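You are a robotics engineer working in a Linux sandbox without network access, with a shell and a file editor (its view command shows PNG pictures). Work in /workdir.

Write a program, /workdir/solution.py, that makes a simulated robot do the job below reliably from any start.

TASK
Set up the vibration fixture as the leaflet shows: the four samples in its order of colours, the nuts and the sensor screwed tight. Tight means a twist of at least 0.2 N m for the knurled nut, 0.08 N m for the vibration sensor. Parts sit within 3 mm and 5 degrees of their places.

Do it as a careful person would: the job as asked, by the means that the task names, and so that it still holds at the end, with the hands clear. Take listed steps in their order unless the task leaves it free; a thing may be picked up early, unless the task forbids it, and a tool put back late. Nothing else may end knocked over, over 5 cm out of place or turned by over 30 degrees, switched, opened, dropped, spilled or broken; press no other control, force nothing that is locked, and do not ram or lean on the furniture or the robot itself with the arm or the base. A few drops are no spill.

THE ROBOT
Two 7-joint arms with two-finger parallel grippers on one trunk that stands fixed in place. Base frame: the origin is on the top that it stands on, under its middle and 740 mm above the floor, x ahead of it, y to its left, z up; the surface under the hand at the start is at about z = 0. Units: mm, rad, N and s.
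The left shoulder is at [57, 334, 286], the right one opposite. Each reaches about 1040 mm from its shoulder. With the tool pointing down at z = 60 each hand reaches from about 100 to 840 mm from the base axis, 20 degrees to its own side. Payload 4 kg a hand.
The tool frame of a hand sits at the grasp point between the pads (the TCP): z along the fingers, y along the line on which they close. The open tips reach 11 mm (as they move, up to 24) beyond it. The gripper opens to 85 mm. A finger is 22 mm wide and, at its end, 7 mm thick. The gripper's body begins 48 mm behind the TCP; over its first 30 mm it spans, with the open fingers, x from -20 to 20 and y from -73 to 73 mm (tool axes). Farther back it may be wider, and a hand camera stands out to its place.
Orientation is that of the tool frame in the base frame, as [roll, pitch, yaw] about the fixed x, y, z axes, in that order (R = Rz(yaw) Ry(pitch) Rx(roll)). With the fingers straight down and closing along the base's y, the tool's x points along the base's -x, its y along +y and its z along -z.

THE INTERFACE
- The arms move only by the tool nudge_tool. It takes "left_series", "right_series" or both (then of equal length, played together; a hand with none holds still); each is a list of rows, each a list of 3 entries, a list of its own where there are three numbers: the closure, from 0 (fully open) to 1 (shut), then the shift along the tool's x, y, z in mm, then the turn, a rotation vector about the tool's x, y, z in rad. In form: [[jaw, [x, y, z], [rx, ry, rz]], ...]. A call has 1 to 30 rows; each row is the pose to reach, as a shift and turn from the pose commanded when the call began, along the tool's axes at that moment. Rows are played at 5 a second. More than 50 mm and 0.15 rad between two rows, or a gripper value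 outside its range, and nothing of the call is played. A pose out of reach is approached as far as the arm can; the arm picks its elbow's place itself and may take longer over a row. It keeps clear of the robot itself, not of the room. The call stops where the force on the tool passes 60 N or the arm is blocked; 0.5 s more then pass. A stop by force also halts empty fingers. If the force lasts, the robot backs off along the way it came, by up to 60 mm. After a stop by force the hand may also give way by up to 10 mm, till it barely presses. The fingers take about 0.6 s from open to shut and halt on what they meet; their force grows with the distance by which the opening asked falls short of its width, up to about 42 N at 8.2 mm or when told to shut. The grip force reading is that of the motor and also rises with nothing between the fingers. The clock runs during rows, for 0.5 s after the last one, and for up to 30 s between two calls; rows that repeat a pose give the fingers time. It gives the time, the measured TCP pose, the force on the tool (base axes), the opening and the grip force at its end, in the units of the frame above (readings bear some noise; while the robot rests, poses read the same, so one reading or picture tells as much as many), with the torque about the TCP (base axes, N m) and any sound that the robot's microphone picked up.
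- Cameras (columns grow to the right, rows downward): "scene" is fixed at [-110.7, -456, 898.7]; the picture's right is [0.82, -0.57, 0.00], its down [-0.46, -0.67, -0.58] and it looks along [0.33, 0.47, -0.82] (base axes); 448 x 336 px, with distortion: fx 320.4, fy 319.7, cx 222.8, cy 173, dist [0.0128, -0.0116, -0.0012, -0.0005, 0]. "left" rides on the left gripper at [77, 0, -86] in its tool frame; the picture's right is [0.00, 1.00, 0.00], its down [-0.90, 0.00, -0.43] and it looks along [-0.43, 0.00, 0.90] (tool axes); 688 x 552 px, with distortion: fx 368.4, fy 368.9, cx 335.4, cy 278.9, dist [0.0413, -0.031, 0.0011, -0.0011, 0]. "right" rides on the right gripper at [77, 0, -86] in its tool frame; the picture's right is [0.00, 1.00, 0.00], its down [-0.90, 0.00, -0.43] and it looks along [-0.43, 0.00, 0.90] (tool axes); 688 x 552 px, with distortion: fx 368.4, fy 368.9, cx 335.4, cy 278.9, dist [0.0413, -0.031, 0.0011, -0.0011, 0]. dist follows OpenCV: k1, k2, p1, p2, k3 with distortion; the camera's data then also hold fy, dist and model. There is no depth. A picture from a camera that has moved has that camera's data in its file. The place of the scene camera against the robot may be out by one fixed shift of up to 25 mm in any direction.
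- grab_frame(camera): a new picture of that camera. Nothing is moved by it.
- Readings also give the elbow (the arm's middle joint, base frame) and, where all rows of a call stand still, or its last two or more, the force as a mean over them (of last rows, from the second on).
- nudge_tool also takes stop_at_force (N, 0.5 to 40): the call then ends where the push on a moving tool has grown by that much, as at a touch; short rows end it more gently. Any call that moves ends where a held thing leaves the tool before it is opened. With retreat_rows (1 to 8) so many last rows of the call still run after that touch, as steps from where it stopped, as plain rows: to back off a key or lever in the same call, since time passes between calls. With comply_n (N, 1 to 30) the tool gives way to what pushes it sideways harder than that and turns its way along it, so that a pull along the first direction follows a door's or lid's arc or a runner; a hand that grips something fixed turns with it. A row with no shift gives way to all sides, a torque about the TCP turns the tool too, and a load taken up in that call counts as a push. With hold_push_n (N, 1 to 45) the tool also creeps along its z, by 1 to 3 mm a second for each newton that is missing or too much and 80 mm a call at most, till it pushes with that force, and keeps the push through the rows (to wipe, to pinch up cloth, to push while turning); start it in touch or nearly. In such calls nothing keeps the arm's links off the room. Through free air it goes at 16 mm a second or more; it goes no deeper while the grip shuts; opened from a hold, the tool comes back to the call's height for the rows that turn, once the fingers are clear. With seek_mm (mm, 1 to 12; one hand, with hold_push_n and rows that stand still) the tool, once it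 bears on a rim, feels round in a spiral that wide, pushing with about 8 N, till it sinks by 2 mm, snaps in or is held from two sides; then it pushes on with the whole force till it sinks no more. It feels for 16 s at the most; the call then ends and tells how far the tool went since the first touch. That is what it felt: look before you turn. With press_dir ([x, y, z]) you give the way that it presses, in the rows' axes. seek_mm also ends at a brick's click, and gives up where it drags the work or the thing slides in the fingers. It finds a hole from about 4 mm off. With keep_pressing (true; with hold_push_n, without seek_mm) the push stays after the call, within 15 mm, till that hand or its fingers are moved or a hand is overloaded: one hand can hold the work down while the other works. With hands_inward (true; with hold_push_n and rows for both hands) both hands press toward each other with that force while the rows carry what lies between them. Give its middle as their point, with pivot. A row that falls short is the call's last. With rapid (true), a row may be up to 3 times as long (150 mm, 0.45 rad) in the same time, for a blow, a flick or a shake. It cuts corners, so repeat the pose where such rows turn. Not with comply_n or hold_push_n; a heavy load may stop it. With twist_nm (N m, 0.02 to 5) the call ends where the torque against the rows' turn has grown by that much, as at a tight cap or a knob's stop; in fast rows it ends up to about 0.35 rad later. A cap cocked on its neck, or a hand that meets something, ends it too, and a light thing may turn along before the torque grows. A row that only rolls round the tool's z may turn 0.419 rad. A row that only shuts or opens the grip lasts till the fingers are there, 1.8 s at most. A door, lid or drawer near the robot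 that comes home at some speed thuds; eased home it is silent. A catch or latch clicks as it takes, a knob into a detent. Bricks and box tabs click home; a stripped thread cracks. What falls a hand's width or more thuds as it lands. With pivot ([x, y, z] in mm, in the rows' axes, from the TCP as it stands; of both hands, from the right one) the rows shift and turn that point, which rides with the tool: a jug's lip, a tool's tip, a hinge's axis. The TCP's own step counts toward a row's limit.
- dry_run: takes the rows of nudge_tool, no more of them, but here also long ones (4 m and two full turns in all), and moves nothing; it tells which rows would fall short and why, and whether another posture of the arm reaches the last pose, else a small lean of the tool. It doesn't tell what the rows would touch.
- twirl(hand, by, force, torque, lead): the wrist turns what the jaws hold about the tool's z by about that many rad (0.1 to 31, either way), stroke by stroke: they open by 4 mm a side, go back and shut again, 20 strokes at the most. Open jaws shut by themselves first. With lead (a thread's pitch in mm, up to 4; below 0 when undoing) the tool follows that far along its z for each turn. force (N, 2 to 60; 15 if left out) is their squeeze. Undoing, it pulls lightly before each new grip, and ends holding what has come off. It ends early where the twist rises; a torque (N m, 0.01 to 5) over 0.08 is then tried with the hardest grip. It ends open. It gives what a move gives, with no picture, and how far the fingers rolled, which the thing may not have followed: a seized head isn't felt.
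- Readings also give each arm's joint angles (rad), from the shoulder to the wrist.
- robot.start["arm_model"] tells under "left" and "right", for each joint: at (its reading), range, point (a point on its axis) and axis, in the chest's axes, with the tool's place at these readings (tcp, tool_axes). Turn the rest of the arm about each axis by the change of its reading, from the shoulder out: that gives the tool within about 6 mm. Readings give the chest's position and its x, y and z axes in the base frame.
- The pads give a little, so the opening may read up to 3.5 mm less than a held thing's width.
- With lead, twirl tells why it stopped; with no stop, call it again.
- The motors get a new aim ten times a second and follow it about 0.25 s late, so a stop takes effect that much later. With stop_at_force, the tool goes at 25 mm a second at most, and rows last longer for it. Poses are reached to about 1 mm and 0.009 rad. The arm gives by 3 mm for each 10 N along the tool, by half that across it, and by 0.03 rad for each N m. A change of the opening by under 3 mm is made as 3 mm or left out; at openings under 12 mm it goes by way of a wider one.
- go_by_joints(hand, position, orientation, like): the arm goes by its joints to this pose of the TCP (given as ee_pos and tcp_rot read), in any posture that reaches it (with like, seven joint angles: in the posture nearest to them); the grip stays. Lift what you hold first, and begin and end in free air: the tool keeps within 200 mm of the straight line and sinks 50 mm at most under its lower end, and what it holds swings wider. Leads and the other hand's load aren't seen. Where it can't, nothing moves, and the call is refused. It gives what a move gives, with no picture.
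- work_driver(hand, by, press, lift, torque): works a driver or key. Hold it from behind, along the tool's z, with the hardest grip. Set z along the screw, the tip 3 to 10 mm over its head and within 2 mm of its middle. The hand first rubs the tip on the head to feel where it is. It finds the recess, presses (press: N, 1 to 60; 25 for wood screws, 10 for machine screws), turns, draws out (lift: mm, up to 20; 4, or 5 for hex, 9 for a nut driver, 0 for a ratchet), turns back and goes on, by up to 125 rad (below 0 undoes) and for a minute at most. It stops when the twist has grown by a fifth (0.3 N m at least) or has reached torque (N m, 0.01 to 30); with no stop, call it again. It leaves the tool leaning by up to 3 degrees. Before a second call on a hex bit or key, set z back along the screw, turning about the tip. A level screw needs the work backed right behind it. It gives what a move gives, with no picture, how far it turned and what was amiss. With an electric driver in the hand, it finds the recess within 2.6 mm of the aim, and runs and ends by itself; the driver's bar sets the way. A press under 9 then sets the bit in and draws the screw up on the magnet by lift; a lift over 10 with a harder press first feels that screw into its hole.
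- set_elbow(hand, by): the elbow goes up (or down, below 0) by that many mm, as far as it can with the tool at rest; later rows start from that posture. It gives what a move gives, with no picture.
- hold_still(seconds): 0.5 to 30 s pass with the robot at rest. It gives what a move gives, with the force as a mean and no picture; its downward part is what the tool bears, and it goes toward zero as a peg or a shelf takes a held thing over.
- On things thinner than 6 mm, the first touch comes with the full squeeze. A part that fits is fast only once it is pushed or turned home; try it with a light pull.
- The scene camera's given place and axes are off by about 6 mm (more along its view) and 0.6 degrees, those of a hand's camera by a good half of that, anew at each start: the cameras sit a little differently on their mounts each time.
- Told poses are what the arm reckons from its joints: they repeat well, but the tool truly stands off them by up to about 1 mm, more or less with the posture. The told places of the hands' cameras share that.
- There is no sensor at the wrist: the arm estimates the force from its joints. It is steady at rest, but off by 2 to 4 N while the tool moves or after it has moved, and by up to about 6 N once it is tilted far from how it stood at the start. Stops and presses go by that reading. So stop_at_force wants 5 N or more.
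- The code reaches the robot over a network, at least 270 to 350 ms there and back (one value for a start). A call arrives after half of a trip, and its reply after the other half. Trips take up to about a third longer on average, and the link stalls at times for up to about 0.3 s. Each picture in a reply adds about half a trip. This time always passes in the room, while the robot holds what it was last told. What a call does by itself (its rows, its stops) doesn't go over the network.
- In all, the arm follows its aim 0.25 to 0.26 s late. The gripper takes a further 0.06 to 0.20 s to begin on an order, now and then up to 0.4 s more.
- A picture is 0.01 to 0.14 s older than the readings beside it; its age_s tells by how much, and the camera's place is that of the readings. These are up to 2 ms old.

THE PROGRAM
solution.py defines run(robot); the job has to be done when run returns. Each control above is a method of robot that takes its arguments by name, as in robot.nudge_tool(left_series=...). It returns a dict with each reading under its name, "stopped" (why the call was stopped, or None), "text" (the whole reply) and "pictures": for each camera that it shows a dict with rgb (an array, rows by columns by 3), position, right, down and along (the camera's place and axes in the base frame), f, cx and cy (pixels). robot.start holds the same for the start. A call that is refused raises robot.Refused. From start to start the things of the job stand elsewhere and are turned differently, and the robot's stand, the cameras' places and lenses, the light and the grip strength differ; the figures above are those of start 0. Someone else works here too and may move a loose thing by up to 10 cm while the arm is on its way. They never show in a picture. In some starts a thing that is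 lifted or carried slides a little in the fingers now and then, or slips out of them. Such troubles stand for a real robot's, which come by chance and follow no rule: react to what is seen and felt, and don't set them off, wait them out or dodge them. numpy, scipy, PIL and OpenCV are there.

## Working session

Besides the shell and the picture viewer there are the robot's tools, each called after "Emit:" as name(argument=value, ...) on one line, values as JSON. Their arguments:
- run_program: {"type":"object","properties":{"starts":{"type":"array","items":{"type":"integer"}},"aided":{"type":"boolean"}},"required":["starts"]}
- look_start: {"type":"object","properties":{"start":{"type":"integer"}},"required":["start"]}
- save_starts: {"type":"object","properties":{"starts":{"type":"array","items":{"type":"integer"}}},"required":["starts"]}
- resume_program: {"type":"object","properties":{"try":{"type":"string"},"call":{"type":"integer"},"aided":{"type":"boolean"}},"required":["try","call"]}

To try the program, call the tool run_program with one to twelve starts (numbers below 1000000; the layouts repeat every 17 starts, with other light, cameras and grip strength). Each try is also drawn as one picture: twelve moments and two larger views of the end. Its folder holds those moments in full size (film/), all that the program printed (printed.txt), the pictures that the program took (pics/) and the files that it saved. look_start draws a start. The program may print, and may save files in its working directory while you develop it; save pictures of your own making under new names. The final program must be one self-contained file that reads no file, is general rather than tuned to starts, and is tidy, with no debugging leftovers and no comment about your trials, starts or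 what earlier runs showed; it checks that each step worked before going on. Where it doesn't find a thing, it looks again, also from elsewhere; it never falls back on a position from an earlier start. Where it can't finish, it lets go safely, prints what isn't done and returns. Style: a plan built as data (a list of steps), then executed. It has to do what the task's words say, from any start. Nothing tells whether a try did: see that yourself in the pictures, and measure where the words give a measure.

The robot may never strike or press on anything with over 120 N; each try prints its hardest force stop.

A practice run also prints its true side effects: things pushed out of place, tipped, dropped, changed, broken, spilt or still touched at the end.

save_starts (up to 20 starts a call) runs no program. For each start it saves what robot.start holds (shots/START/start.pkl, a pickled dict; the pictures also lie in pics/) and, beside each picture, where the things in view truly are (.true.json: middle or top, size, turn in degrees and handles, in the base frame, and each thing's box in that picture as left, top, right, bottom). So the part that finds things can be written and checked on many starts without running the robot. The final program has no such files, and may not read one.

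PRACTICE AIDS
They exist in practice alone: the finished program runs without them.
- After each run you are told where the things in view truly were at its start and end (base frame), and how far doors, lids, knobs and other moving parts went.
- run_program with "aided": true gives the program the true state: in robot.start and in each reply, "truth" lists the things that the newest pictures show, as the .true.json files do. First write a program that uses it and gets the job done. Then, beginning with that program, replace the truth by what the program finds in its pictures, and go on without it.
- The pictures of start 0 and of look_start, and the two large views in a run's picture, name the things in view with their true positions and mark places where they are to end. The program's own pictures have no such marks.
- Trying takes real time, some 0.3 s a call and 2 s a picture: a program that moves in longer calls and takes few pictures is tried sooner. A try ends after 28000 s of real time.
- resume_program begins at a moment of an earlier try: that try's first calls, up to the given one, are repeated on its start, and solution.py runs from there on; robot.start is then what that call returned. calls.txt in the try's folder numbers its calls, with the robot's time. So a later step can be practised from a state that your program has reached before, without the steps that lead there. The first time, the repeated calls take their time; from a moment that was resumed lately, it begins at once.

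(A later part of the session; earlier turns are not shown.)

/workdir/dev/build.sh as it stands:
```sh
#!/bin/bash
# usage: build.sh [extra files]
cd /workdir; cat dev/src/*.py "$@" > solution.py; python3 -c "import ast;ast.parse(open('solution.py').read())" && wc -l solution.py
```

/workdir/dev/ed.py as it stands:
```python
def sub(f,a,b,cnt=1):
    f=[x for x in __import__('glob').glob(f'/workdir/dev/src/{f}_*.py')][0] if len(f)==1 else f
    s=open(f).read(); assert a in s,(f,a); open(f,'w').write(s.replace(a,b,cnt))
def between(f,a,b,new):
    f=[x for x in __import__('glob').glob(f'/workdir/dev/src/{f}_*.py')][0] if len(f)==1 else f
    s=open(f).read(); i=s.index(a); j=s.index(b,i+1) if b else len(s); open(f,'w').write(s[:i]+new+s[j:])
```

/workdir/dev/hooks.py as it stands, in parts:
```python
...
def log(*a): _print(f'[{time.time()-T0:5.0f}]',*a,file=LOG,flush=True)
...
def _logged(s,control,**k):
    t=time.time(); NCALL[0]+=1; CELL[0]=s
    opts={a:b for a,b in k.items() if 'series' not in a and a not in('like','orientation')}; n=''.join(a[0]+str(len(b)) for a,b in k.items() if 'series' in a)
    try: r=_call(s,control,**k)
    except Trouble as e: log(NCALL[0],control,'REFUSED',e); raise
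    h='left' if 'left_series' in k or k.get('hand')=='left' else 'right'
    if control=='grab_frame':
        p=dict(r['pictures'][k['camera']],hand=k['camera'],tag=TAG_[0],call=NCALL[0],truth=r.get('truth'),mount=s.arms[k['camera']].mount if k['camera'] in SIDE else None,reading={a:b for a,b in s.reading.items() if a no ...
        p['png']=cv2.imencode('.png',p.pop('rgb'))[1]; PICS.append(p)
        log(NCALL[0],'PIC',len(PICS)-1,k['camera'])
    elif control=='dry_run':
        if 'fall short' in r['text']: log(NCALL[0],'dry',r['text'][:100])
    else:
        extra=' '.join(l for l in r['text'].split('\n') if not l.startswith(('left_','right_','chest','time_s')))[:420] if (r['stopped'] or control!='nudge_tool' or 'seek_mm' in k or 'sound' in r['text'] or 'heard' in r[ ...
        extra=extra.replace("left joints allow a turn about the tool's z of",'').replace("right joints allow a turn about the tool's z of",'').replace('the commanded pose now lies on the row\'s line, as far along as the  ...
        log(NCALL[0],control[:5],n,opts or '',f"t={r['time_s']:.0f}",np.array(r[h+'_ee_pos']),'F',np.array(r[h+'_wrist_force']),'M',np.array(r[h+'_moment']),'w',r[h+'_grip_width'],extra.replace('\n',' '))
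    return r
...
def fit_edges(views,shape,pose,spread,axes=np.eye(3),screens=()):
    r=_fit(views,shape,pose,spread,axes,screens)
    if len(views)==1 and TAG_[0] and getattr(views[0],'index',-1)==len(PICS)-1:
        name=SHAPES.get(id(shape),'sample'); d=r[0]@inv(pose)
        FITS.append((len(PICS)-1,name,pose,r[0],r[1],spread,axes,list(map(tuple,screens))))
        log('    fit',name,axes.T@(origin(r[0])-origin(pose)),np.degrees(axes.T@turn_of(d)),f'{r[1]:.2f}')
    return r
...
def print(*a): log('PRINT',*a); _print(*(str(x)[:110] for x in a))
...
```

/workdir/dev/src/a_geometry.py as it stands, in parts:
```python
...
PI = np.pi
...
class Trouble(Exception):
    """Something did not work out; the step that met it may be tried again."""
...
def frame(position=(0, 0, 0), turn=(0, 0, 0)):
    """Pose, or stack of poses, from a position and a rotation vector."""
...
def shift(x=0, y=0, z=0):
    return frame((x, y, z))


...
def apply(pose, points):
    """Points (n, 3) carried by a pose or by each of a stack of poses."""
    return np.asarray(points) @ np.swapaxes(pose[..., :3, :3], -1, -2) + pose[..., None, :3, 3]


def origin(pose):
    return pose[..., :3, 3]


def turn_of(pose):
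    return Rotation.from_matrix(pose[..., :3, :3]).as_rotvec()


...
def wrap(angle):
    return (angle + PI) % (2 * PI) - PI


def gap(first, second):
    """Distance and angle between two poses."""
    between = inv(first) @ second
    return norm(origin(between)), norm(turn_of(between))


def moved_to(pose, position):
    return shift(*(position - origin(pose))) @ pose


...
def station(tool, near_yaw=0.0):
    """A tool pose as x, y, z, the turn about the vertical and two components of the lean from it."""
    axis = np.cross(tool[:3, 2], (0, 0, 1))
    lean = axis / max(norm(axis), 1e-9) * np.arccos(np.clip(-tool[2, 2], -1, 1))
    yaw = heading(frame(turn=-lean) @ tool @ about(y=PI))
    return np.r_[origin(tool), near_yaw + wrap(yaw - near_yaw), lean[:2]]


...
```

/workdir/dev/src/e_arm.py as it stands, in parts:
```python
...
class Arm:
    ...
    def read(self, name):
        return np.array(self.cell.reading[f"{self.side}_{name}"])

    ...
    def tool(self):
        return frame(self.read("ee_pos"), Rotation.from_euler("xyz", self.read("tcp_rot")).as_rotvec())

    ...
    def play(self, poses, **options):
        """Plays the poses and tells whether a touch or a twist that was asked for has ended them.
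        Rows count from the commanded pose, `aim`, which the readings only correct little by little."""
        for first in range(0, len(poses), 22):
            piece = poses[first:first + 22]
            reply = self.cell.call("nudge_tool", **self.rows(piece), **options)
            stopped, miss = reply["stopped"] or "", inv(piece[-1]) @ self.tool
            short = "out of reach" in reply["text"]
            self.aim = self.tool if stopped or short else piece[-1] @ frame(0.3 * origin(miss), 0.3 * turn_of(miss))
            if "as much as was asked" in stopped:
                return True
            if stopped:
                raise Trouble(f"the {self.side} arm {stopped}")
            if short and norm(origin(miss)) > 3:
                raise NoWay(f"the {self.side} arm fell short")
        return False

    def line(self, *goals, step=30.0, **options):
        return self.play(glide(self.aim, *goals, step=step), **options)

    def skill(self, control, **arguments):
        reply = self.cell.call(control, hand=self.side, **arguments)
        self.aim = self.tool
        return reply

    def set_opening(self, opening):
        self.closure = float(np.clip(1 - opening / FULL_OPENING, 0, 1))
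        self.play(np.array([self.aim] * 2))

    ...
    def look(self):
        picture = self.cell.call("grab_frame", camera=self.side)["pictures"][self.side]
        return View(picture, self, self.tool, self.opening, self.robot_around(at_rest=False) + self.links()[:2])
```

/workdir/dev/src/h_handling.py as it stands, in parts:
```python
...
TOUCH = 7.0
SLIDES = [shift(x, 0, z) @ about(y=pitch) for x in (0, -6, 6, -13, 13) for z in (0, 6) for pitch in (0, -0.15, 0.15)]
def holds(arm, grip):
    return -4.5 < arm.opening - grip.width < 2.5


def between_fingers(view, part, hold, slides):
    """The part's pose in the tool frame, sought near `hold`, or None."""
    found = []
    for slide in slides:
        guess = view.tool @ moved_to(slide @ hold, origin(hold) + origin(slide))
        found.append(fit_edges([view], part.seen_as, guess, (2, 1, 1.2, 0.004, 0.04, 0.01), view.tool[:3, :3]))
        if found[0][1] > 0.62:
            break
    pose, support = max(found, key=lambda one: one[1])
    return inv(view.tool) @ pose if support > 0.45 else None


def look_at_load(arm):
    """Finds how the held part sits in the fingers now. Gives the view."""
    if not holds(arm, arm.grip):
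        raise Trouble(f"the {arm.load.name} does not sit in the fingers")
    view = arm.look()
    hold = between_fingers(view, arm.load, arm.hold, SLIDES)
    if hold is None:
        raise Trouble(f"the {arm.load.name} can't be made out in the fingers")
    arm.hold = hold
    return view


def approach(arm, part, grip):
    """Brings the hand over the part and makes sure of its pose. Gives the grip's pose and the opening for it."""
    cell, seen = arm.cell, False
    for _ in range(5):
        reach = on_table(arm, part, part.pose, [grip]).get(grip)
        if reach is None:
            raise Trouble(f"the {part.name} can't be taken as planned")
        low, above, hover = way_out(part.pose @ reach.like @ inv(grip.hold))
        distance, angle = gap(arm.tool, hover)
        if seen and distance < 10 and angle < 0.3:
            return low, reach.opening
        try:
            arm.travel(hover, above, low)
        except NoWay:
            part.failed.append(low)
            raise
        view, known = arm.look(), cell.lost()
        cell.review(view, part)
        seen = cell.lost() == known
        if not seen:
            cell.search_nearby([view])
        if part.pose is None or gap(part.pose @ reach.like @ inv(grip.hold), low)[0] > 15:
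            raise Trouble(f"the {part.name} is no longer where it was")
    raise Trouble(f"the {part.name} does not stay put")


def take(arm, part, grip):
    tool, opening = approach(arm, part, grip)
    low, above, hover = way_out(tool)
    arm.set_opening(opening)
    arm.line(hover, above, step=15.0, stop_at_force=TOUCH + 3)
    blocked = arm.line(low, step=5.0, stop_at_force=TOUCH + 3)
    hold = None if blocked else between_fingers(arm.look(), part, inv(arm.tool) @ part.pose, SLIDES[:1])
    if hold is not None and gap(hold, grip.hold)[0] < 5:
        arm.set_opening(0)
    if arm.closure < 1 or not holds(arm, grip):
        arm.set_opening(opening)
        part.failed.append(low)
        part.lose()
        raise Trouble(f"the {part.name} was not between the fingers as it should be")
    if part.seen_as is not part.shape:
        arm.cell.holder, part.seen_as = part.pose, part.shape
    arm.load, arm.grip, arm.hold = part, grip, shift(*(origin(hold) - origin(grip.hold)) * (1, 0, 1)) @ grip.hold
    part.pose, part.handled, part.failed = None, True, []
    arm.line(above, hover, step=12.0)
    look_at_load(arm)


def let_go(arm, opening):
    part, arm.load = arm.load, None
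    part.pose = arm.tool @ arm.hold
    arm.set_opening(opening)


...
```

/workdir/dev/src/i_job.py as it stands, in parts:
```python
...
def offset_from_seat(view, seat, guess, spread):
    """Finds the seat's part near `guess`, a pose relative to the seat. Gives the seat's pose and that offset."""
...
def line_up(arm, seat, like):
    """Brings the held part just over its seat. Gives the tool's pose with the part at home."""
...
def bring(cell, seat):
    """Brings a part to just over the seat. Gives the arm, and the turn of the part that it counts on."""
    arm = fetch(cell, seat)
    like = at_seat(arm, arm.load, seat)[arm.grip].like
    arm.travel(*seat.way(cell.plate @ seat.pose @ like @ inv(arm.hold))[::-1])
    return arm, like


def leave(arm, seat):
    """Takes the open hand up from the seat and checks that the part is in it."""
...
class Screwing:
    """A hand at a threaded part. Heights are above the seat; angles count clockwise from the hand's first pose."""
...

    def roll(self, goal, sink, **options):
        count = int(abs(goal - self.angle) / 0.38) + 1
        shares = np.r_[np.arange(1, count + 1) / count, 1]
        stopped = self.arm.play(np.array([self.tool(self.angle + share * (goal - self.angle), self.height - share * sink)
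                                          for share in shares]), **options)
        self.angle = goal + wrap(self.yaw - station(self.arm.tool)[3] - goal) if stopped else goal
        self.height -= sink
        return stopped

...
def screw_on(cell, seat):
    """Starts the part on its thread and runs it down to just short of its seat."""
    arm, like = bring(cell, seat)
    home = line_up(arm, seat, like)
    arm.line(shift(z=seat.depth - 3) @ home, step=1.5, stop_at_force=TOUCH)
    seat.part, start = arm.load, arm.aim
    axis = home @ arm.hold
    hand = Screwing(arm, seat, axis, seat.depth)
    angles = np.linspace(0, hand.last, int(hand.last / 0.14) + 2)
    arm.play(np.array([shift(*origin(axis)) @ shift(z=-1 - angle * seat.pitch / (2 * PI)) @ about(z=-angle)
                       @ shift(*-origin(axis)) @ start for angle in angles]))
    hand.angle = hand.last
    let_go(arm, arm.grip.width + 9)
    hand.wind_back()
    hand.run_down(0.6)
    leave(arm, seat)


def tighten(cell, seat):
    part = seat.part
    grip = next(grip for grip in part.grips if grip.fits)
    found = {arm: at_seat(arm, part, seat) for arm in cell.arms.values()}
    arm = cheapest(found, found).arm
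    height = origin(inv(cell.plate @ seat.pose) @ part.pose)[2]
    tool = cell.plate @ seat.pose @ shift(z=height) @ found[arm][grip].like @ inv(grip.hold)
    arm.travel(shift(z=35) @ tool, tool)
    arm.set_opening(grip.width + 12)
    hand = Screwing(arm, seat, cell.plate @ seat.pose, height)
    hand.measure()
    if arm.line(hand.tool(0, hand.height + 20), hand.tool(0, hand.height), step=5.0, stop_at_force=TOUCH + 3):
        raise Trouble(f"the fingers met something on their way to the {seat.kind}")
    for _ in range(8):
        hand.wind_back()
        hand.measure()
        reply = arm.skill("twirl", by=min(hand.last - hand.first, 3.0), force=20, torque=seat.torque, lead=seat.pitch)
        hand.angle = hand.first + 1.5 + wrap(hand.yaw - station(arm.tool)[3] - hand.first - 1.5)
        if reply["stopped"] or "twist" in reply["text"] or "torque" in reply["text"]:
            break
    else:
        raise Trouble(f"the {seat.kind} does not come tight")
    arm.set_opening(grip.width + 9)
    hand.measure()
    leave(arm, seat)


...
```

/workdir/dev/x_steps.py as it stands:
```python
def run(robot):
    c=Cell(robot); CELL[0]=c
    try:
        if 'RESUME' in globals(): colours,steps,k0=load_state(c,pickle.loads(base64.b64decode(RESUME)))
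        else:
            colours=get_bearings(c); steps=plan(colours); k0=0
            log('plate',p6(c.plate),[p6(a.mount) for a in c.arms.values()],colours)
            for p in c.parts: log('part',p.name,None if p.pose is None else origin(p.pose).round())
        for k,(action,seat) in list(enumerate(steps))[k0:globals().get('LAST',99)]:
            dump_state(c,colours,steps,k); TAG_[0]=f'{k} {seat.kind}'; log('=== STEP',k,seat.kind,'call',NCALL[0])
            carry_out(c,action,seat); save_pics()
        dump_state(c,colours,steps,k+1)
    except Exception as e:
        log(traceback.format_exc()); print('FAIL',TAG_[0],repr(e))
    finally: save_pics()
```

```bash
cd /workdir && awk '/=== STEP 0/,/=== STEP 1/' runs/011_start0/log.txt | cut -c1-200 | head -70; grep -n -B12 -A40 "left the tool" runs/011_start13/log.txt | cut -c1-220 | head -90
```

```text
[  290] === STEP 0 saddle call 109
[  290]   move cost 1.5 stop False 0s
[  290] > take right saddle [341. 292.  10.] grip 0
[  296] 111 nudge r17  t=271 [325.6 291.1  92.7] F [ 0.   0.8 -0.4] M [ 0.   -0.05 -0.14] w 85.3 
[  297] 112 PIC 23 right
[  297]     fit SADDLE [ 3.96 -1.76  0.  ] [0.   0.   2.52] 0.10
[  302] 114 nudge r22  t=277 [316.7 156.3 236.2] F [-1.   0.9 -2.4] M [ 0.07  0.01 -0.23] w 85.3 
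[  303] 115 PIC 24 right
[  304]   SEARCH [('saddle', [334.0, 217.0, 10.0])]
[  304] < TROUBLE take the saddle is no longer where it was
[  304] PRINT saddle: the saddle is no longer where it was
[  304] > recover 
[  305]   move cost 1.3 stop False 0s
[  305] > take right saddle [334. 217.  10.] grip 0
[  308] 117 nudge r10  t=282 [349.3 214.7  93. ] F [-1.8  0.7 -0.8] M [ 0.04 -0.18 -0.05] w 85.3 
[  310] 118 set_e  {'hand': 'right', 'by': 48.524387063500626} t=285 [349.4 214.   92.8] F [ 0.1 -1.2 -0.8] M [ 0.25  0.16 -0.11] w 85.3 
[  311] 119 PIC 25 right
[  311]     fit SADDLE [-0.83  0.53  0.  ] [ 0.  0. -0.] 0.90
[  311]     fit SADDLE [-2.09 -0.51  0.  ] [ 0.    0.   -0.77] 0.90
[  313] 120 nudge r2  t=287 [349.4 214.   92.6] F [ 0.1 -1.2 -0.8] M [ 0.25  0.15 -0.11] w 37.4 
[  315] 121 nudge r4 {'stop_at_force': 10.0} t=290 [338.5 216.2  49.1] F [-0.7  0.9 -1.2] M [ 0.08 -0.02 -0.02] w 37.4 
[  317] 122 nudge r4 {'stop_at_force': 10.0} t=292 [338.9 216.1  29.1] F [-1.6  1.7 -1.3] M [-0.04 -0.11  0.  ] w 37.4 
[  318] 123 PIC 26 right
[  318]     fit SADDLE [-0.34  0.04  0.42] [ 0.    0.04 -0.01] 0.84
[  320] 124 nudge r2  t=294 [339.1 216.1  29.6] F [-1.6  2.2 -1.1] M [-0.14 -0.07 -0.08] w 22.0 
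[  322] 125 nudge r6  t=296 [350.  213.2  93.3] F [-0.7  0.9 -5.1] M [ 0.01  0.06 -0.14] w 22.0 
[  324] 126 PIC 27 right
[  324]     fit SADDLE [ 0.03 -0.36  0.78] [-0.02 -0.28  0.34] 0.83
[  331] 128 nudge r18  t=302 [333.2  44.8 122.7] F [-1.1  1.4 -3.7] M [-0.12 -0.15 -0.13] w 22.0 
[  331] > line_up 
[  332] 129 PIC 28 right
[  332]     fit SADDLE [0.22 0.22 0.06] [ 0.01 -0.11 -0.12] 0.89
[  332]     fit PLATE [-0.45 -0.37 -0.01] [ 0.2  -0.01  0.07] 0.89
[  334] 130 nudge r3  t=304 [331.8  44.9 105.1] F [ 0.1  1.4 -2.7] M [-0.05  0.12 -0.04] w 22.0 
[  335] 131 PIC 29 right
[  335]     fit SADDLE [-0.02  0.05 -0.54] [-0.03 -0.1   0.05] 0.85
[  335]     fit PLATE [-0.37 -0.28 -0.02] [ 0.18 -0.01  0.08] 0.91
[  336] 132 nudge r1  t=306 [331.8  45.1 104.6] F [ 0.1  1.2 -3. ] M [0.   0.1  0.03] w 22.0 
[  341] 133 nudge r20 {'stop_at_force': 7.0} t=311 [332.4  44.3  47.5] F [-1.1  1.2 -0.3] M [ 0.34  0.1  -0.05] w 22.0 
[  342] 134 nudge r2  t=312 [332.1  44.3  46.3] F [-1.1  0.2 -1.3] M [ 0.05 -0.06 -0.11] w 27.7 
[  342] > leave 
[  343] 135 nudge r3  t=315 [332.1  44.1 134.9] F [-1.8  1.4 -3.2] M [-0.04 -0.22 -0.18] w 27.7 
[  344] 136 nudge r2  t=317 [332.4  44.5 134.8] F [-1.4  1.3 -2.3] M [-0.01 -0.12 -0.17] w 85.3 
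[  345] 137 PIC 30 right
[  345]     fit PLATE [-0.42 -0.36 -0.01] [ 0.17 -0.13  0.01] 0.91
[  345]     fit SADDLE [-0.02 -0.45 -0.9 ] [0.11 0.12 0.19] 0.99
[  345] === STEP 1 saddle call 137
365-[  523]   move cost 1.2 stop False 0s
366-[  523] > take left bar [334. 352.   6.] grip 0
367-[  525] 272 nudge l17  t=541 [349.8 350.4  92.4] F [-1.3 -3.   0.9] M [ 0.44 -0.22  0.  ] w 84.8 
368-[  526] 273 PIC 70 left
369-[  526]     fit BAR [0.12 0.99 0.  ] [0.   0.   0.07] 1.00
370-[  526]     fit BAR [-0.11 -0.98  0.  ] [0.   0.   0.61] 1.00
371-[  527] 274 nudge l2  t=544 [349.9 350.2  92.5] F [-1.2 -2.9  0.9] M [ 0.44 -0.2   0.  ] w 36.9 
372-[  529] 275 nudge l4 {'stop_at_force': 10.0} t=546 [338.4 350.2  48.1] F [-1.9 -1.3  1.8] M [ 0.35 -0.15 -0.23] w 36.9 
373-[  530] 276 nudge l4 {'stop_at_force': 10.0} t=548 [338.7 350.7  28.5] F [-1.1 -0.8  1.8] M [ 0.13 -0.16 -0.15] w 36.9 
374-[  531] 277 PIC 71 left
375-[  531]     fit BAR [-0.5   0.17  0.18] [ 0.    0.99 -0.05] 1.00
376-[  532] 278 nudge l2  t=550 [338.9 350.6  28.9] F [-1.5 -1.2  2.7] M [ 0.17 -0.27 -0.14] w 22.1 
377:[  533] 279 nudge l6  t=552 [347.1 349.9  83.7] F [-1.7 -1.3  1.3] M [ 0.13 -0.05 -0.34] w 0.0 : [1.222, -6.283] stopped in row 6 (left hand): the held thing left the tool; the commanded pose is now the measured one
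378:[  533] < TROUBLE take the left arm stopped in row 6 (left hand): the held thing left the tool; the commanded pose is now the measured one
379:[  533] PRINT bar: the left arm stopped in row 6 (left hand): the held thing left the tool; the commanded pose is now the measured one
380-[  533] > recover 
381-[  534] 280 nudge l2  t=553 [347.1 349.6  83.7] F [-1.4 -2.1  2.9] M [ 0.21  0.01 -0.33] w 0.0 
382-[  535] 281 nudge l6  t=555 [358.1 349.  147.5] F [-1.5 -1.  -1.2] M [ 0.16 -0.09 -0.39] w 0.0 
383-[  536] 282 nudge l2  t=558 [358.  348.9 147.1] F [-1.5 -1.  -1.2] M [ 0.16 -0.09 -0.38] w 85.3 
384-[  538] 284 nudge l12  t=561 [356.2 402.5 236.1] F [-1.4 -1.8  0.4] M [ 0.23  0.11 -0.29] w 85.3 
385-[  539] 285 PIC 72 left
386-[  539]     fit BAR [-0.84 -0.32  0.  ] [0.   0.   0.93] 0.99
387-[  539]     fit BAR [1.71 4.99 0.  ] [-0.   -0.    0.36] 0.50
388-[  539]   SEARCH [('bar', [338.0, 355.0, 6.0])]
389-[  539]   move cost 1.4 stop False 0s
390-[  539] > take left bar [338. 355.   6.] grip 0
391-[  541] 287 nudge l12  t=566 [353.6 353.7  91.7] F [-1.9 -0.6  2.7] M [ 0.14 -0.25 -0.11] w 85.3 
392-[  542] 288 PIC 73 left
393-[  542]     fit BAR [ 0.4  -0.34  0.  ] [0.   0.   0.12] 1.00
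394-[  542]     fit BAR [ 0.4  -0.34  0.  ] [0.   0.   0.12] 1.00
395-[  544] 289 nudge l2  t=568 [353.8 353.8  92. ] F [-1.9 -0.7  2.7] M [ 0.15 -0.25 -0.11] w 37.7 
396-[  545] 290 nudge l4 {'stop_at_force': 10.0} t=571 [341.9 354.8  47.7] F [-1.2 -0.6  1.9] M [ 0.19 -0.08  0.03] w 37.7 
397-[  546] 291 nudge l4 {'stop_at_force': 10.0} t=573 [341.5 355.1  28.1] F [ 0.4 -2.7  1.7] M [ 0.53  0.21 -0.29] w 37.7 
398-[  547] 292 PIC 74 left
399-[  547]     fit BAR [-0.58  0.06  0.39] [ 0.    0.96 -0.03] 1.00
400-[  548] 293 nudge l2  t=575 [341.6 355.   28.5] F [ 0.6 -2.8  2.1] M [ 0.52  0.11 -0.33] w 22.1 
401-[  550] 294 nudge l6  t=577 [353.3 354.6  92.5] F [-1.4 -1.1 -1.7] M [ 0.23 -0.08 -0.3 ] w 22.1 
402-[  551] 295 PIC 75 left
403-[  551]     fit BAR [ 0.54 -1.85  0.59] [-0.01  0.39  0.11] 0.68
404-[  555] 297 nudge l20  t=583 [267.7  52.2 120.8] F [ 0.  -0.9  0.3] M [0.06 0.08 0.16] w 22.1 
405-[  555] > line_up 
406-[  556] 298 PIC 76 left
407-[  556]     fit BAR [1.08 1.11 0.14] [ 0.02  0.12 -0.36] 0.77
408-[  556]     fit PLATE [ 0.13  0.84 -0.52] [0.09 0.12 0.4 ] 0.98
409-[  557] 299 nudge l3  t=585 [268.6  54.8 102.9] F [-0.5 -0.5 -0.3] M [-0.05  0.15 -0.23] w 22.1 
410-[  558] 300 PIC 77 left
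411-[  558]     fit BAR [ 0.44 -0.28  0.09] [-0.01  0.25  0.31] 0.92
412-[  558]     fit PLATE [ 0.45  0.23 -0.24] [0.09 0.11 0.06] 0.98
413-[  559] 301 nudge l1  t=586 [268.6  54.6 103.8] F [-0.3 -1.7 -0.3] M [ 0.4   0.18 -0.16] w 22.1 
414-[  561] 302 nudge l9 {'stop_at_force': 7.0} t=589 [268.2  54.2  78.3] F [-0.3 -0.9  2.8] M [-0.06  0.11 -0.01] w 22.1 
415-[  563] 303 nudge l2  t=591 [268.2  54.3  76.8] F [-0.3 -0.1  1. ] M [ 0.27 -0.06 -0.08] w 27.3 
416-[  563] > leave 
417-[  564] 304 nudge l2  t=592 [268.5  54.9 135. ] F [-0.5 -1.8 -1.2] M [ 0.23  0.16 -0.08] w 27.3 
418-[  564] 305 nudge l2  t=594 [267.8  54.3 135. ] F [ 0.  -1.5 -0.5] M [ 0.23  0.28 -0.03] w 84.8 
419-[  565] 306 PIC 78 left
--
454-[  596] 328 nudge l2  t=627 [331.1 145.6  96.6] F [-0.2 -0.4  2.4] M [ 0.25  0.06 -0.11] w 35.1 
455-[  597] 329 nudge l2  t=628 [331.1 145.6  96.6] F [-0.3 -0.4  2.4] M [ 0.25  0.06 -0.11] w 35.1 
456-[  597] 330 nudge l1  t=629 [333.3 143.9  99.6] F [-0.4  0.   1.5] M [-0.08  0.06 -0.34] w 35.1 
457-[  599] 331 nudge l13  t=633 [334.1 144.2  99.9] F [ 0.3 -1.1  1.6] M [ 0.14  0.28 -0.07] w 35.1 
458-[  600] 332 PIC 85 left
459-[  600]     fit PLATE [-0.18  0.   -0.19] [-0.03 -0.19 -0.19] 0.60
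460-[  600]     fit NUT [-0.05  0.01 -3.46] [-0. -0. -0.] 0.98
461-[  600]   HEIGHT 10.30 -> 6.84 range -1.8 2.4
462-[  602] 333 nudge l2  t=636 [332.3 144.9  99.8] F [-0.3  0.   0.7] M [ 0.44  0.52 -0.22] w 25.2 
463-[  602] 334 nudge_tool REFUSED nudge_tool was refused: row 1 steps farther than a row can; nothing moved
464-[  602] PRINT nut: nudge_tool was refused: row 1 steps farther than a row can; nothing moved
465-[  602] > recover 
466:[  603] 335 nudge l6  t=638 [333.9 144.1 129. ] F [-1.3 -3.1  0.8] M [ 0.5   0.01 -0.36] w 22.9 : [6.283, -2.618] stopped in row 3 (left hand): the held thing left the tool; the commanded pose is now the measured one
467:[  603] < TROUBLE recover the left arm stopped in row 3 (left hand): the held thing left the tool; the commanded pose is now the measured one
468-[  603] Traceback (most recent call last):
469-  File "solution.py", line 1147, in call
470-    reply = getattr(self.robot, control)(**arguments)
473-           ~~~~~~~~~~~~^^
476-Refused: row 1 steps farther than a row can; nothing moved
477-
478-The above exception was the direct cause of the following exception:
479-
480-Traceback (most recent call last):
481-  File "solution.py", line 1879, in carry_out
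482-    return action(cell, seat)
483-  File "solution.py", line 1811, in screw_on
484-    hand.run_down(0.6)
485-    ~~~~~~~~~~~~~^^^^^
486-  File "solution.py", line 1793, in run_down
487-    self.stroke(self.height - goal)
```

```bash
cd /workdir && grep -n -B8 -A6 "twirl" runs/009_start0/log.txt | cut -c1-330 | head -60; for s in 1 5 13; do awk '/=== STEP 8/,0' runs/011_start$s/log.txt | grep -A9 "'stop_at_force': 7.0" | cut -c1-170; done
```

```text
491-[  744] 404 nudge l1  t=688 [331.7 144.9 103. ] F [-0.6  1.3  0.2] M [-0.13 -0.13  0.01] w 25.9 
492-[  745] 405 PIC 86 left
493-[  745]     fit NUT [-0.15 -0.12  0.28] [-0.01 -0.4   0.  ] 0.86
494-[  745]     fit PLATE [-0.06  0.05  0.13] [0.08 0.09 0.01] 0.91
495-[  747] 406 nudge l1  t=690 [331.6 144.6 102.5] F [-0.1  2.2  0.2] M [-0.25 -0.04 -0.04] w 25.9 
496-[  749] 407 nudge l1  t=691 [332.2 144.2 103.7] F [-0.1  2.3 -0.7] M [-0.32 -0.04 -0.06] w 25.9 
497-[  750] 408 nudge l1  t=692 [331.9 143.9 103.4] F [-0.1  1.8 -0.5] M [-0.32 -0.07 -0.06] w 25.9 
498-[  753] 409 nudge l4 {'stop_at_force': 7.0} t=694 [331.6 144.1  98.5] F [0.4 1.8 0.8] M [-0.32  0.03  0.16] w 25.9 left joints allow a turn about the tool's z of: [3.316, -5.236] stopped in row 4 (left hand): the force on the tool changed by as much as was asked; the commanded pose now lies on the row's line, as far along as
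499:[  788] 410 twirl  {'hand': 'left', 'by': 6.3, 'force': 20, 'torque': 0.06, 'lead': 1.25} t=727 [331.9 146.4  97.8] F [-0.2 -0.2  1.3] M [-0.04 -0.24  0.01] w 38.5 fingers rolled: 6.301 strokes: 4
500-[  790] 411 PIC 87 left
501:[  864] 412 twirl  {'hand': 'left', 'by': 25, 'force': 20, 'torque': 0.06, 'lead': 1.25} t=795 [331.6 145.8  95.5] F [0.1 0.6 0.1] M [-0.15 -0.1  -0.09] w 38.2 fingers rolled: 15.533 strokes: 6
502:[  956] 413 twirl  {'hand': 'left', 'by': 25, 'force': 20, 'torque': 0.06, 'lead': 1.25} t=865 [331.9 146.2  92.7] F [-0.3  0.3  0.9] M [-0.15 -0.2   0.13] w 38.2 fingers rolled: 12.566 strokes: 5
503:[ 1085] 414 twirl  {'hand': 'left', 'by': 25, 'force': 20, 'torque': 0.06, 'lead': 1.25} t=936 [332.1 146.8  89.5] F [-0.5  0.   0.7] M [ 0.07 -0.26  0.06] w 38.2 fingers rolled: 12.566 strokes: 5
504-[ 1087] 415 nudge l3  t=938 [332.1 146.8  89.5] F [-0.3 -0.4  0.6] M [ 0.12 -0.25  0.05] w 29.9 
505-[ 1088] 416 nudge l2  t=939 [332.1 146.9 130.7] F [-1.3  1.1  0.9] M [-0.27 -0.29 -0.15] w 29.9 
506-[ 1090] 417 nudge l3  t=941 [332.  146.7 130.3] F [-1.2  1.   0.9] M [-0.25 -0.27 -0.17] w 85.3 
507-[ 1091] 418 PIC 88 left
508-[ 1091] === STEP 9 nut call 418
509-[ 1091] > take left nut [435.  33.   8.] grip 0
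[  552] 289 nudge l5 {'stop_at_force': 7.0} t=562 [332.4 147.7 100.4] F [-1.1 -0.7  5. ] M [ 0.43 -0.08  0.21] w 26.0 
[  556] 290 nudge l22  t=568 [331.5 145.6  96.6] F [-0.3 -0.7 -0.9] M [0.27 0.08 0.11] w 26.0 
[  557] 291 nudge l5  t=570 [331.2 145.8  96.4] F [ 1.5 -3.7 -0.8] M [0.37 0.15 0.24] w 26.0 
[  558] 292 nudge l2  t=571 [330.8 146.5  96.4] F [-0.1 -0.4 -0.9] M [ 0.24 -0.07  0.14] w 34.7 
[  559] 293 nudge l2  t=572 [330.8 146.5  96.4] F [-0.1 -0.4 -1. ] M [ 0.25 -0.08  0.14] w 34.7 
[  559] 294 nudge l1  t=574 [332.  147.3 100.5] F [ 0.  -1.4 -1.6] M [0.34 0.06 0.12] w 34.7 
[  561] 295 nudge l13  t=578 [332.  146.9 100.2] F [ 0.4 -1.7 -0.9] M [ 0.47 -0.1   0.17] w 34.7 
[  562] 296 PIC 77 left
[  562]     fit PLATE [-0.27 -0.11  0.05] [ 0.   -0.06 -0.11] 0.63
[  562]     fit NUT [-0.    0.02 -3.83] [0. 0. 0.] 0.92
[  558] 302 nudge l4 {'stop_at_force': 7.0} t=568 [332.  145.9  98.9] F [-1.2 -3.2  2.2] M [ 0.54  0.25 -0.04] w 25.2 
[  564] 303 nudge l19  t=572 [332.4 145.9  96.1] F [ 1.  -3.4  1.1] M [ 0.2  -0.18  0.09] w 25.2 
[  566] 304 nudge l2  t=574 [331.2 146.6  95.8] F [-1.1 -1.6  0.7] M [ 0.29  0.01 -0.08] w 35.3 
[  566] 305 nudge l2  t=575 [331.2 146.7  95.8] F [-1.1 -1.5  0.7] M [ 0.27  0.   -0.07] w 35.3 
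[  567] 306 nudge l1  t=576 [332.2 146.8  99.5] F [ 0.  -1.5  0.9] M [0.16 0.09 0.03] w 35.3 
[  570] 307 nudge l13  t=580 [331.2 146.5  99.8] F [ 0.4 -1.2 -0.4] M [0.11 0.08 0.04] w 35.3 
[  571] 308 PIC 78 left
[  571]     fit PLATE [-0.83 -0.01 -0.09] [ 0.04 -0.02 -0.27] 0.55
[  571]     fit NUT [ 0.    0.02 -3.38] [-0.  0.  0.] 0.89
[  571]   HEIGHT 10.30 -> 6.92 range -1.8 2.4
[  590] 326 nudge l4 {'stop_at_force': 7.0} t=621 [333.3 145.   99.6] F [-3.7  0.   6.6] M [ 0.52  0.07 -0.08] w 25.2 
[  595] 327 nudge l19  t=625 [331.1 145.6  96.6] F [-4.2  3.3  3.4] M [ 0.19  0.04 -0.08] w 25.2 
[  596] 328 nudge l2  t=627 [331.1 145.6  96.6] F [-0.2 -0.4  2.4] M [ 0.25  0.06 -0.11] w 35.1 
[  597] 329 nudge l2  t=628 [331.1 145.6  96.6] F [-0.3 -0.4  2.4] M [ 0.25  0.06 -0.11] w 35.1 
[  597] 330 nudge l1  t=629 [333.3 143.9  99.6] F [-0.4  0.   1.5] M [-0.08  0.06 -0.34] w 35.1 
[  599] 331 nudge l13  t=633 [334.1 144.2  99.9] F [ 0.3 -1.1  1.6] M [ 0.14  0.28 -0.07] w 35.1 
[  600] 332 PIC 85 left
[  600]     fit PLATE [-0.18  0.   -0.19] [-0.03 -0.19 -0.19] 0.60
[  600]     fit NUT [-0.05  0.01 -3.46] [-0. -0. -0.] 0.98
[  600]   HEIGHT 10.30 -> 6.84 range -1.8 2.4
```

```bash
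cd /workdir && head -c 900 shots/0/pics/000_left.true.json; ls shots/0 shots/0/pics; python3 - <<'E'
import pickle
for r in ('007_start17','008_start18','009_start0'):
    P=pickle.load(open(f'runs/{r}/pics.pkl','rb')); print(r,[p['truth'][:1] for p in P if p['truth']][:1])
E
```

```text
{"time_s": 0.0, "things": [{"name": "vee saddle", "centre": [334.0, 217.0, 10.0], "size": [216.0, 22.0, 20.0], "yaw": -11.0, "tilt": 0, "foot_top_z": [0.0, 20.0], "box": [313, -13, 372, 209]}, {"name": "clamp bar", "centre": [255.0, 345.0, 6.0], "size": [216.0, 22.0, 12.0], "yaw": -175.0, "tilt": 0, "foot_top_z": [0.0, 12.0], "box": [450, -13, 483, 137]}, {"name": "vee saddle", "centre": [341.0, 291.0, 10.0], "size": [216.0, 22.0, 20.0], "yaw": -179.0, "tilt": 0, "foot_top_z": [0.0, 20.0], "box": [392, -12, 428, 216]}, {"name": "clamp bar", "centre": [261.0, 453.0, 6.0], "size": [216.0, 22.0, 12.0], "yaw": 21.0, "tilt": 0, "foot_top_z": [0.0, 12.0], "box": [556, -12, 599, 139]}, {"name": "red mated pair", "centre": [502.0, -163.0, 13.0], "size": [27.0, 114.0, 27.0], "yaw": -161.0, "tilt": 0, "foot_top_z": [0.0, 27.0], "box": [-3, 237, 79, 272]}, {"name": "blue mated pair", "centre": [392shots/0:
pics
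start.pkl

shots/0/pics:
000_left.json
000_left.png
000_left.true.json
000_right.json
000_right.png
000_right.true.json
000_scene.json
000_scene.png
000_scene.true.json
007_start17 [[{'name': 'vee saddle', 'centre': [334.0, 217.0, 10.0], 'size': [216.0, 22.0, 20.0], 'yaw': -11.0, 'tilt': 0, 'foot_top_z': [0.0, 20.0]}]]
008_start18 [[{'name': 'vee saddle', 'centre': [274.0, 233.0, 10.0], 'size': [216.0, 22.0, 20.0], 'yaw': -15.0, 'tilt': 0, 'foot_top_z': [0.0, 20.0]}]]
009_start0 []
```

```bash
cd /workdir && python3 - <<'E'
exec(open('dev/ed.py').read())
sub('e','''            short = "out of reach" in reply["text"]
            self.aim = self.tool if stopped or short else piece[-1] @ frame(0.3 * origin(miss), 0.3 * turn_of(miss))
''','''            short = "out of reach" in reply["text"]
            strayed = stopped or short or "hold_push_n" in options
            self.aim = self.tool if strayed else piece[-1] @ frame(0.3 * origin(miss), 0.3 * turn_of(miss))
''')
between('h','def between_fingers','def approach','''def look_at_load(arm):
    """Finds how the held part sits in the fingers now. Gives the view.
    One picture tells the distance poorly, so that is taken as known unless the part seems to have slid."""
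    if not holds(arm, arm.grip):
        raise Trouble(f"the {arm.load.name} does not sit in the fingers")
    view = arm.look()

    def fitted(hold, spread):
        pose, support = fit_edges([view], arm.load.shape, view.tool @ hold, spread, view.tool[:3, :3])
        return support, inv(view.tool) @ pose

    support, hold = fitted(arm.hold, (1.2, 0.5, 0.15, 0.004, 0.02, 0.008))
    if support < 0.6 or abs(origin(hold) - origin(arm.hold))[0] > 1.5:
        slid = [fitted(moved_to(slide @ arm.hold, origin(arm.hold) + origin(slide)), (1.5, 0.5, 2.5, 0.004, 0.05, 0.008))
                for slide in SLIDES]
        support, hold = max([(support, hold), *slid], key=lambda one: one[0])
    if support < 0.45:
        raise Trouble(f"the {arm.load.name} can't be made out in the fingers")
    arm.hold = hold
    return view


''')
sub('h','''    hold = None if blocked else between_fingers(arm.look(), part, inv(arm.tool) @ part.pose, SLIDES[:1])
    if hold is not None and gap(hold, grip.hold)[0] < 5:
        arm.set_opening(0)
''','''    pose, support = fit_edges([arm.look()], part.seen_as, part.pose, (1.5, 1.5, 0.2, 0, 0, 0.015))
    hold = inv(arm.tool) @ pose
    if not blocked and support > 0.45 and gap(hold, grip.hold)[0] < 5:
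        arm.set_opening(0)
''')
between('i','    def roll(self, goal','def tighten','''    def roll(self, angle, sink=0.0, **options):
        count = int(abs(angle) / (0.14 if "hold_push_n" in options else 0.38)) + 1
        shares = np.r_[np.arange(1, count + 1) / count, 1][:, None]
        stopped = self.arm.play(self.arm.aim @ frame(shares * (0, 0, sink), shares * (0, 0, angle)), **options)
        self.follow(self.angle + angle / (1 + stopped))
        return stopped

    def follow(self, about_here):
        self.angle = about_here + wrap(self.yaw - station(self.arm.aim)[3] - about_here)

    def centre(self):
        if gap(self.arm.aim, self.tool(self.angle, self.height))[0] > 0.7:
            self.arm.line(self.tool(self.angle, self.height))

    def wind_back(self):
        self.arm.set_opening(self.hold.width + 9)
        self.roll(self.first - self.angle)

    def stroke(self, most):
        """Turns the part on by one stroke, and by `most` mm at the most. Tells whether it has met its seat."""
        sink = min(most, (self.last - self.angle) * self.seat.pitch / (2 * PI))
        self.centre()
        self.arm.set_opening(self.hold.width - 3)
        stopped = self.roll(2 * PI * sink / self.seat.pitch, sink, twist_nm=0.15)
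        self.height -= sink
        self.wind_back()
        return stopped

    def measure(self):
        home, offset = offset_from_seat(self.arm.look(), self.seat, shift(z=self.height), (0.1, 0.1, 1.5, 0, 0, 0))
        self.axis, self.height = origin(home), origin(offset)[2]
        self.seat.part.pose = self.arm.cell.plate @ self.seat.pose @ shift(z=self.height)

    def run_down(self, gap_left):
        stopped = False
        for _ in range(20):
            self.measure()
            if self.height < (2.5 if stopped else gap_left + 0.15):
                return
            stopped = self.stroke(self.height - gap_left)
        raise Trouble(f"the {self.seat.kind} does not run down its thread")


def screw_on(cell, seat):
    """Starts the part on its thread and runs it down to just short of its seat."""
    arm, like = bring(cell, seat)
    seat.part = arm.load
    for _ in range(4):
        home = line_up(arm, seat, like)
        arm.line(shift(z=seat.depth - 4) @ home, step=1.5, stop_at_force=TOUCH)
        hand = Screwing(arm, seat, home @ arm.hold, seat.depth)
        hand.roll(hand.last, hold_push_n=TOUCH)
        hand.height = origin(arm.tool)[2] - origin(home)[2]
        if hand.height < seat.depth - 2:
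            break
        hand.roll(-hand.angle)
        arm.line(shift(z=seat.depth + 6) @ home, step=3.0)
    else:
        raise Trouble(f"the {seat.kind} does not take its thread")
    let_go(arm, arm.grip.width + 9)
    hand.wind_back()
    hand.run_down(0.6)
    leave(arm, seat)


''')
sub('i','''        hand.wind_back()
        hand.measure()
        reply = arm.skill("twirl", by=min(hand.last - hand.first, 3.0), force=20, torque=seat.torque, lead=seat.pitch)
        hand.angle = hand.first + 1.5 + wrap(hand.yaw - station(arm.tool)[3] - hand.first - 1.5)
        if reply["stopped"] or "twist" in reply["text"] or "torque" in reply["text"]:
''','''        hand.wind_back()
        hand.measure()
        hand.centre()
        reply = arm.skill("twirl", by=min(hand.last - hand.first, 3.0), force=20, torque=seat.torque, lead=seat.pitch)
        hand.follow(hand.first + 1.5)
        if reply["stopped"] or "twist" in reply["text"] or "torque" in reply["text"]:
''')
open('dev/hooks.py','a').write('''
_lal=look_at_load
def look_at_load(arm):
    try: return _lal(arm)
    finally:
        T=PICS[-1]['truth']
        if T and arm.load is not None:
            P=arm.tool@arm.hold; e=apply(P,[(arm.load.shape.corners.min(0)+arm.load.shape.corners.max(0))/2])[0]; t=min(T,key=lambda t:norm(t['centre']-e))
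            log('  HOLD',origin(arm.hold)-origin(arm.grip.hold),np.degrees(turn_of(arm.hold@inv(arm.grip.hold))),'true-est',t['name'],arm.tool[:3,:3].T@(t['centre']-e),'tilt',t['tilt'])
''')
sub('dev/hooks.py',"[:420] if","[:600] if")
E
dev/build.sh dev/hooks.py dev/x_steps.py
```

```text
2001 solution.py
```

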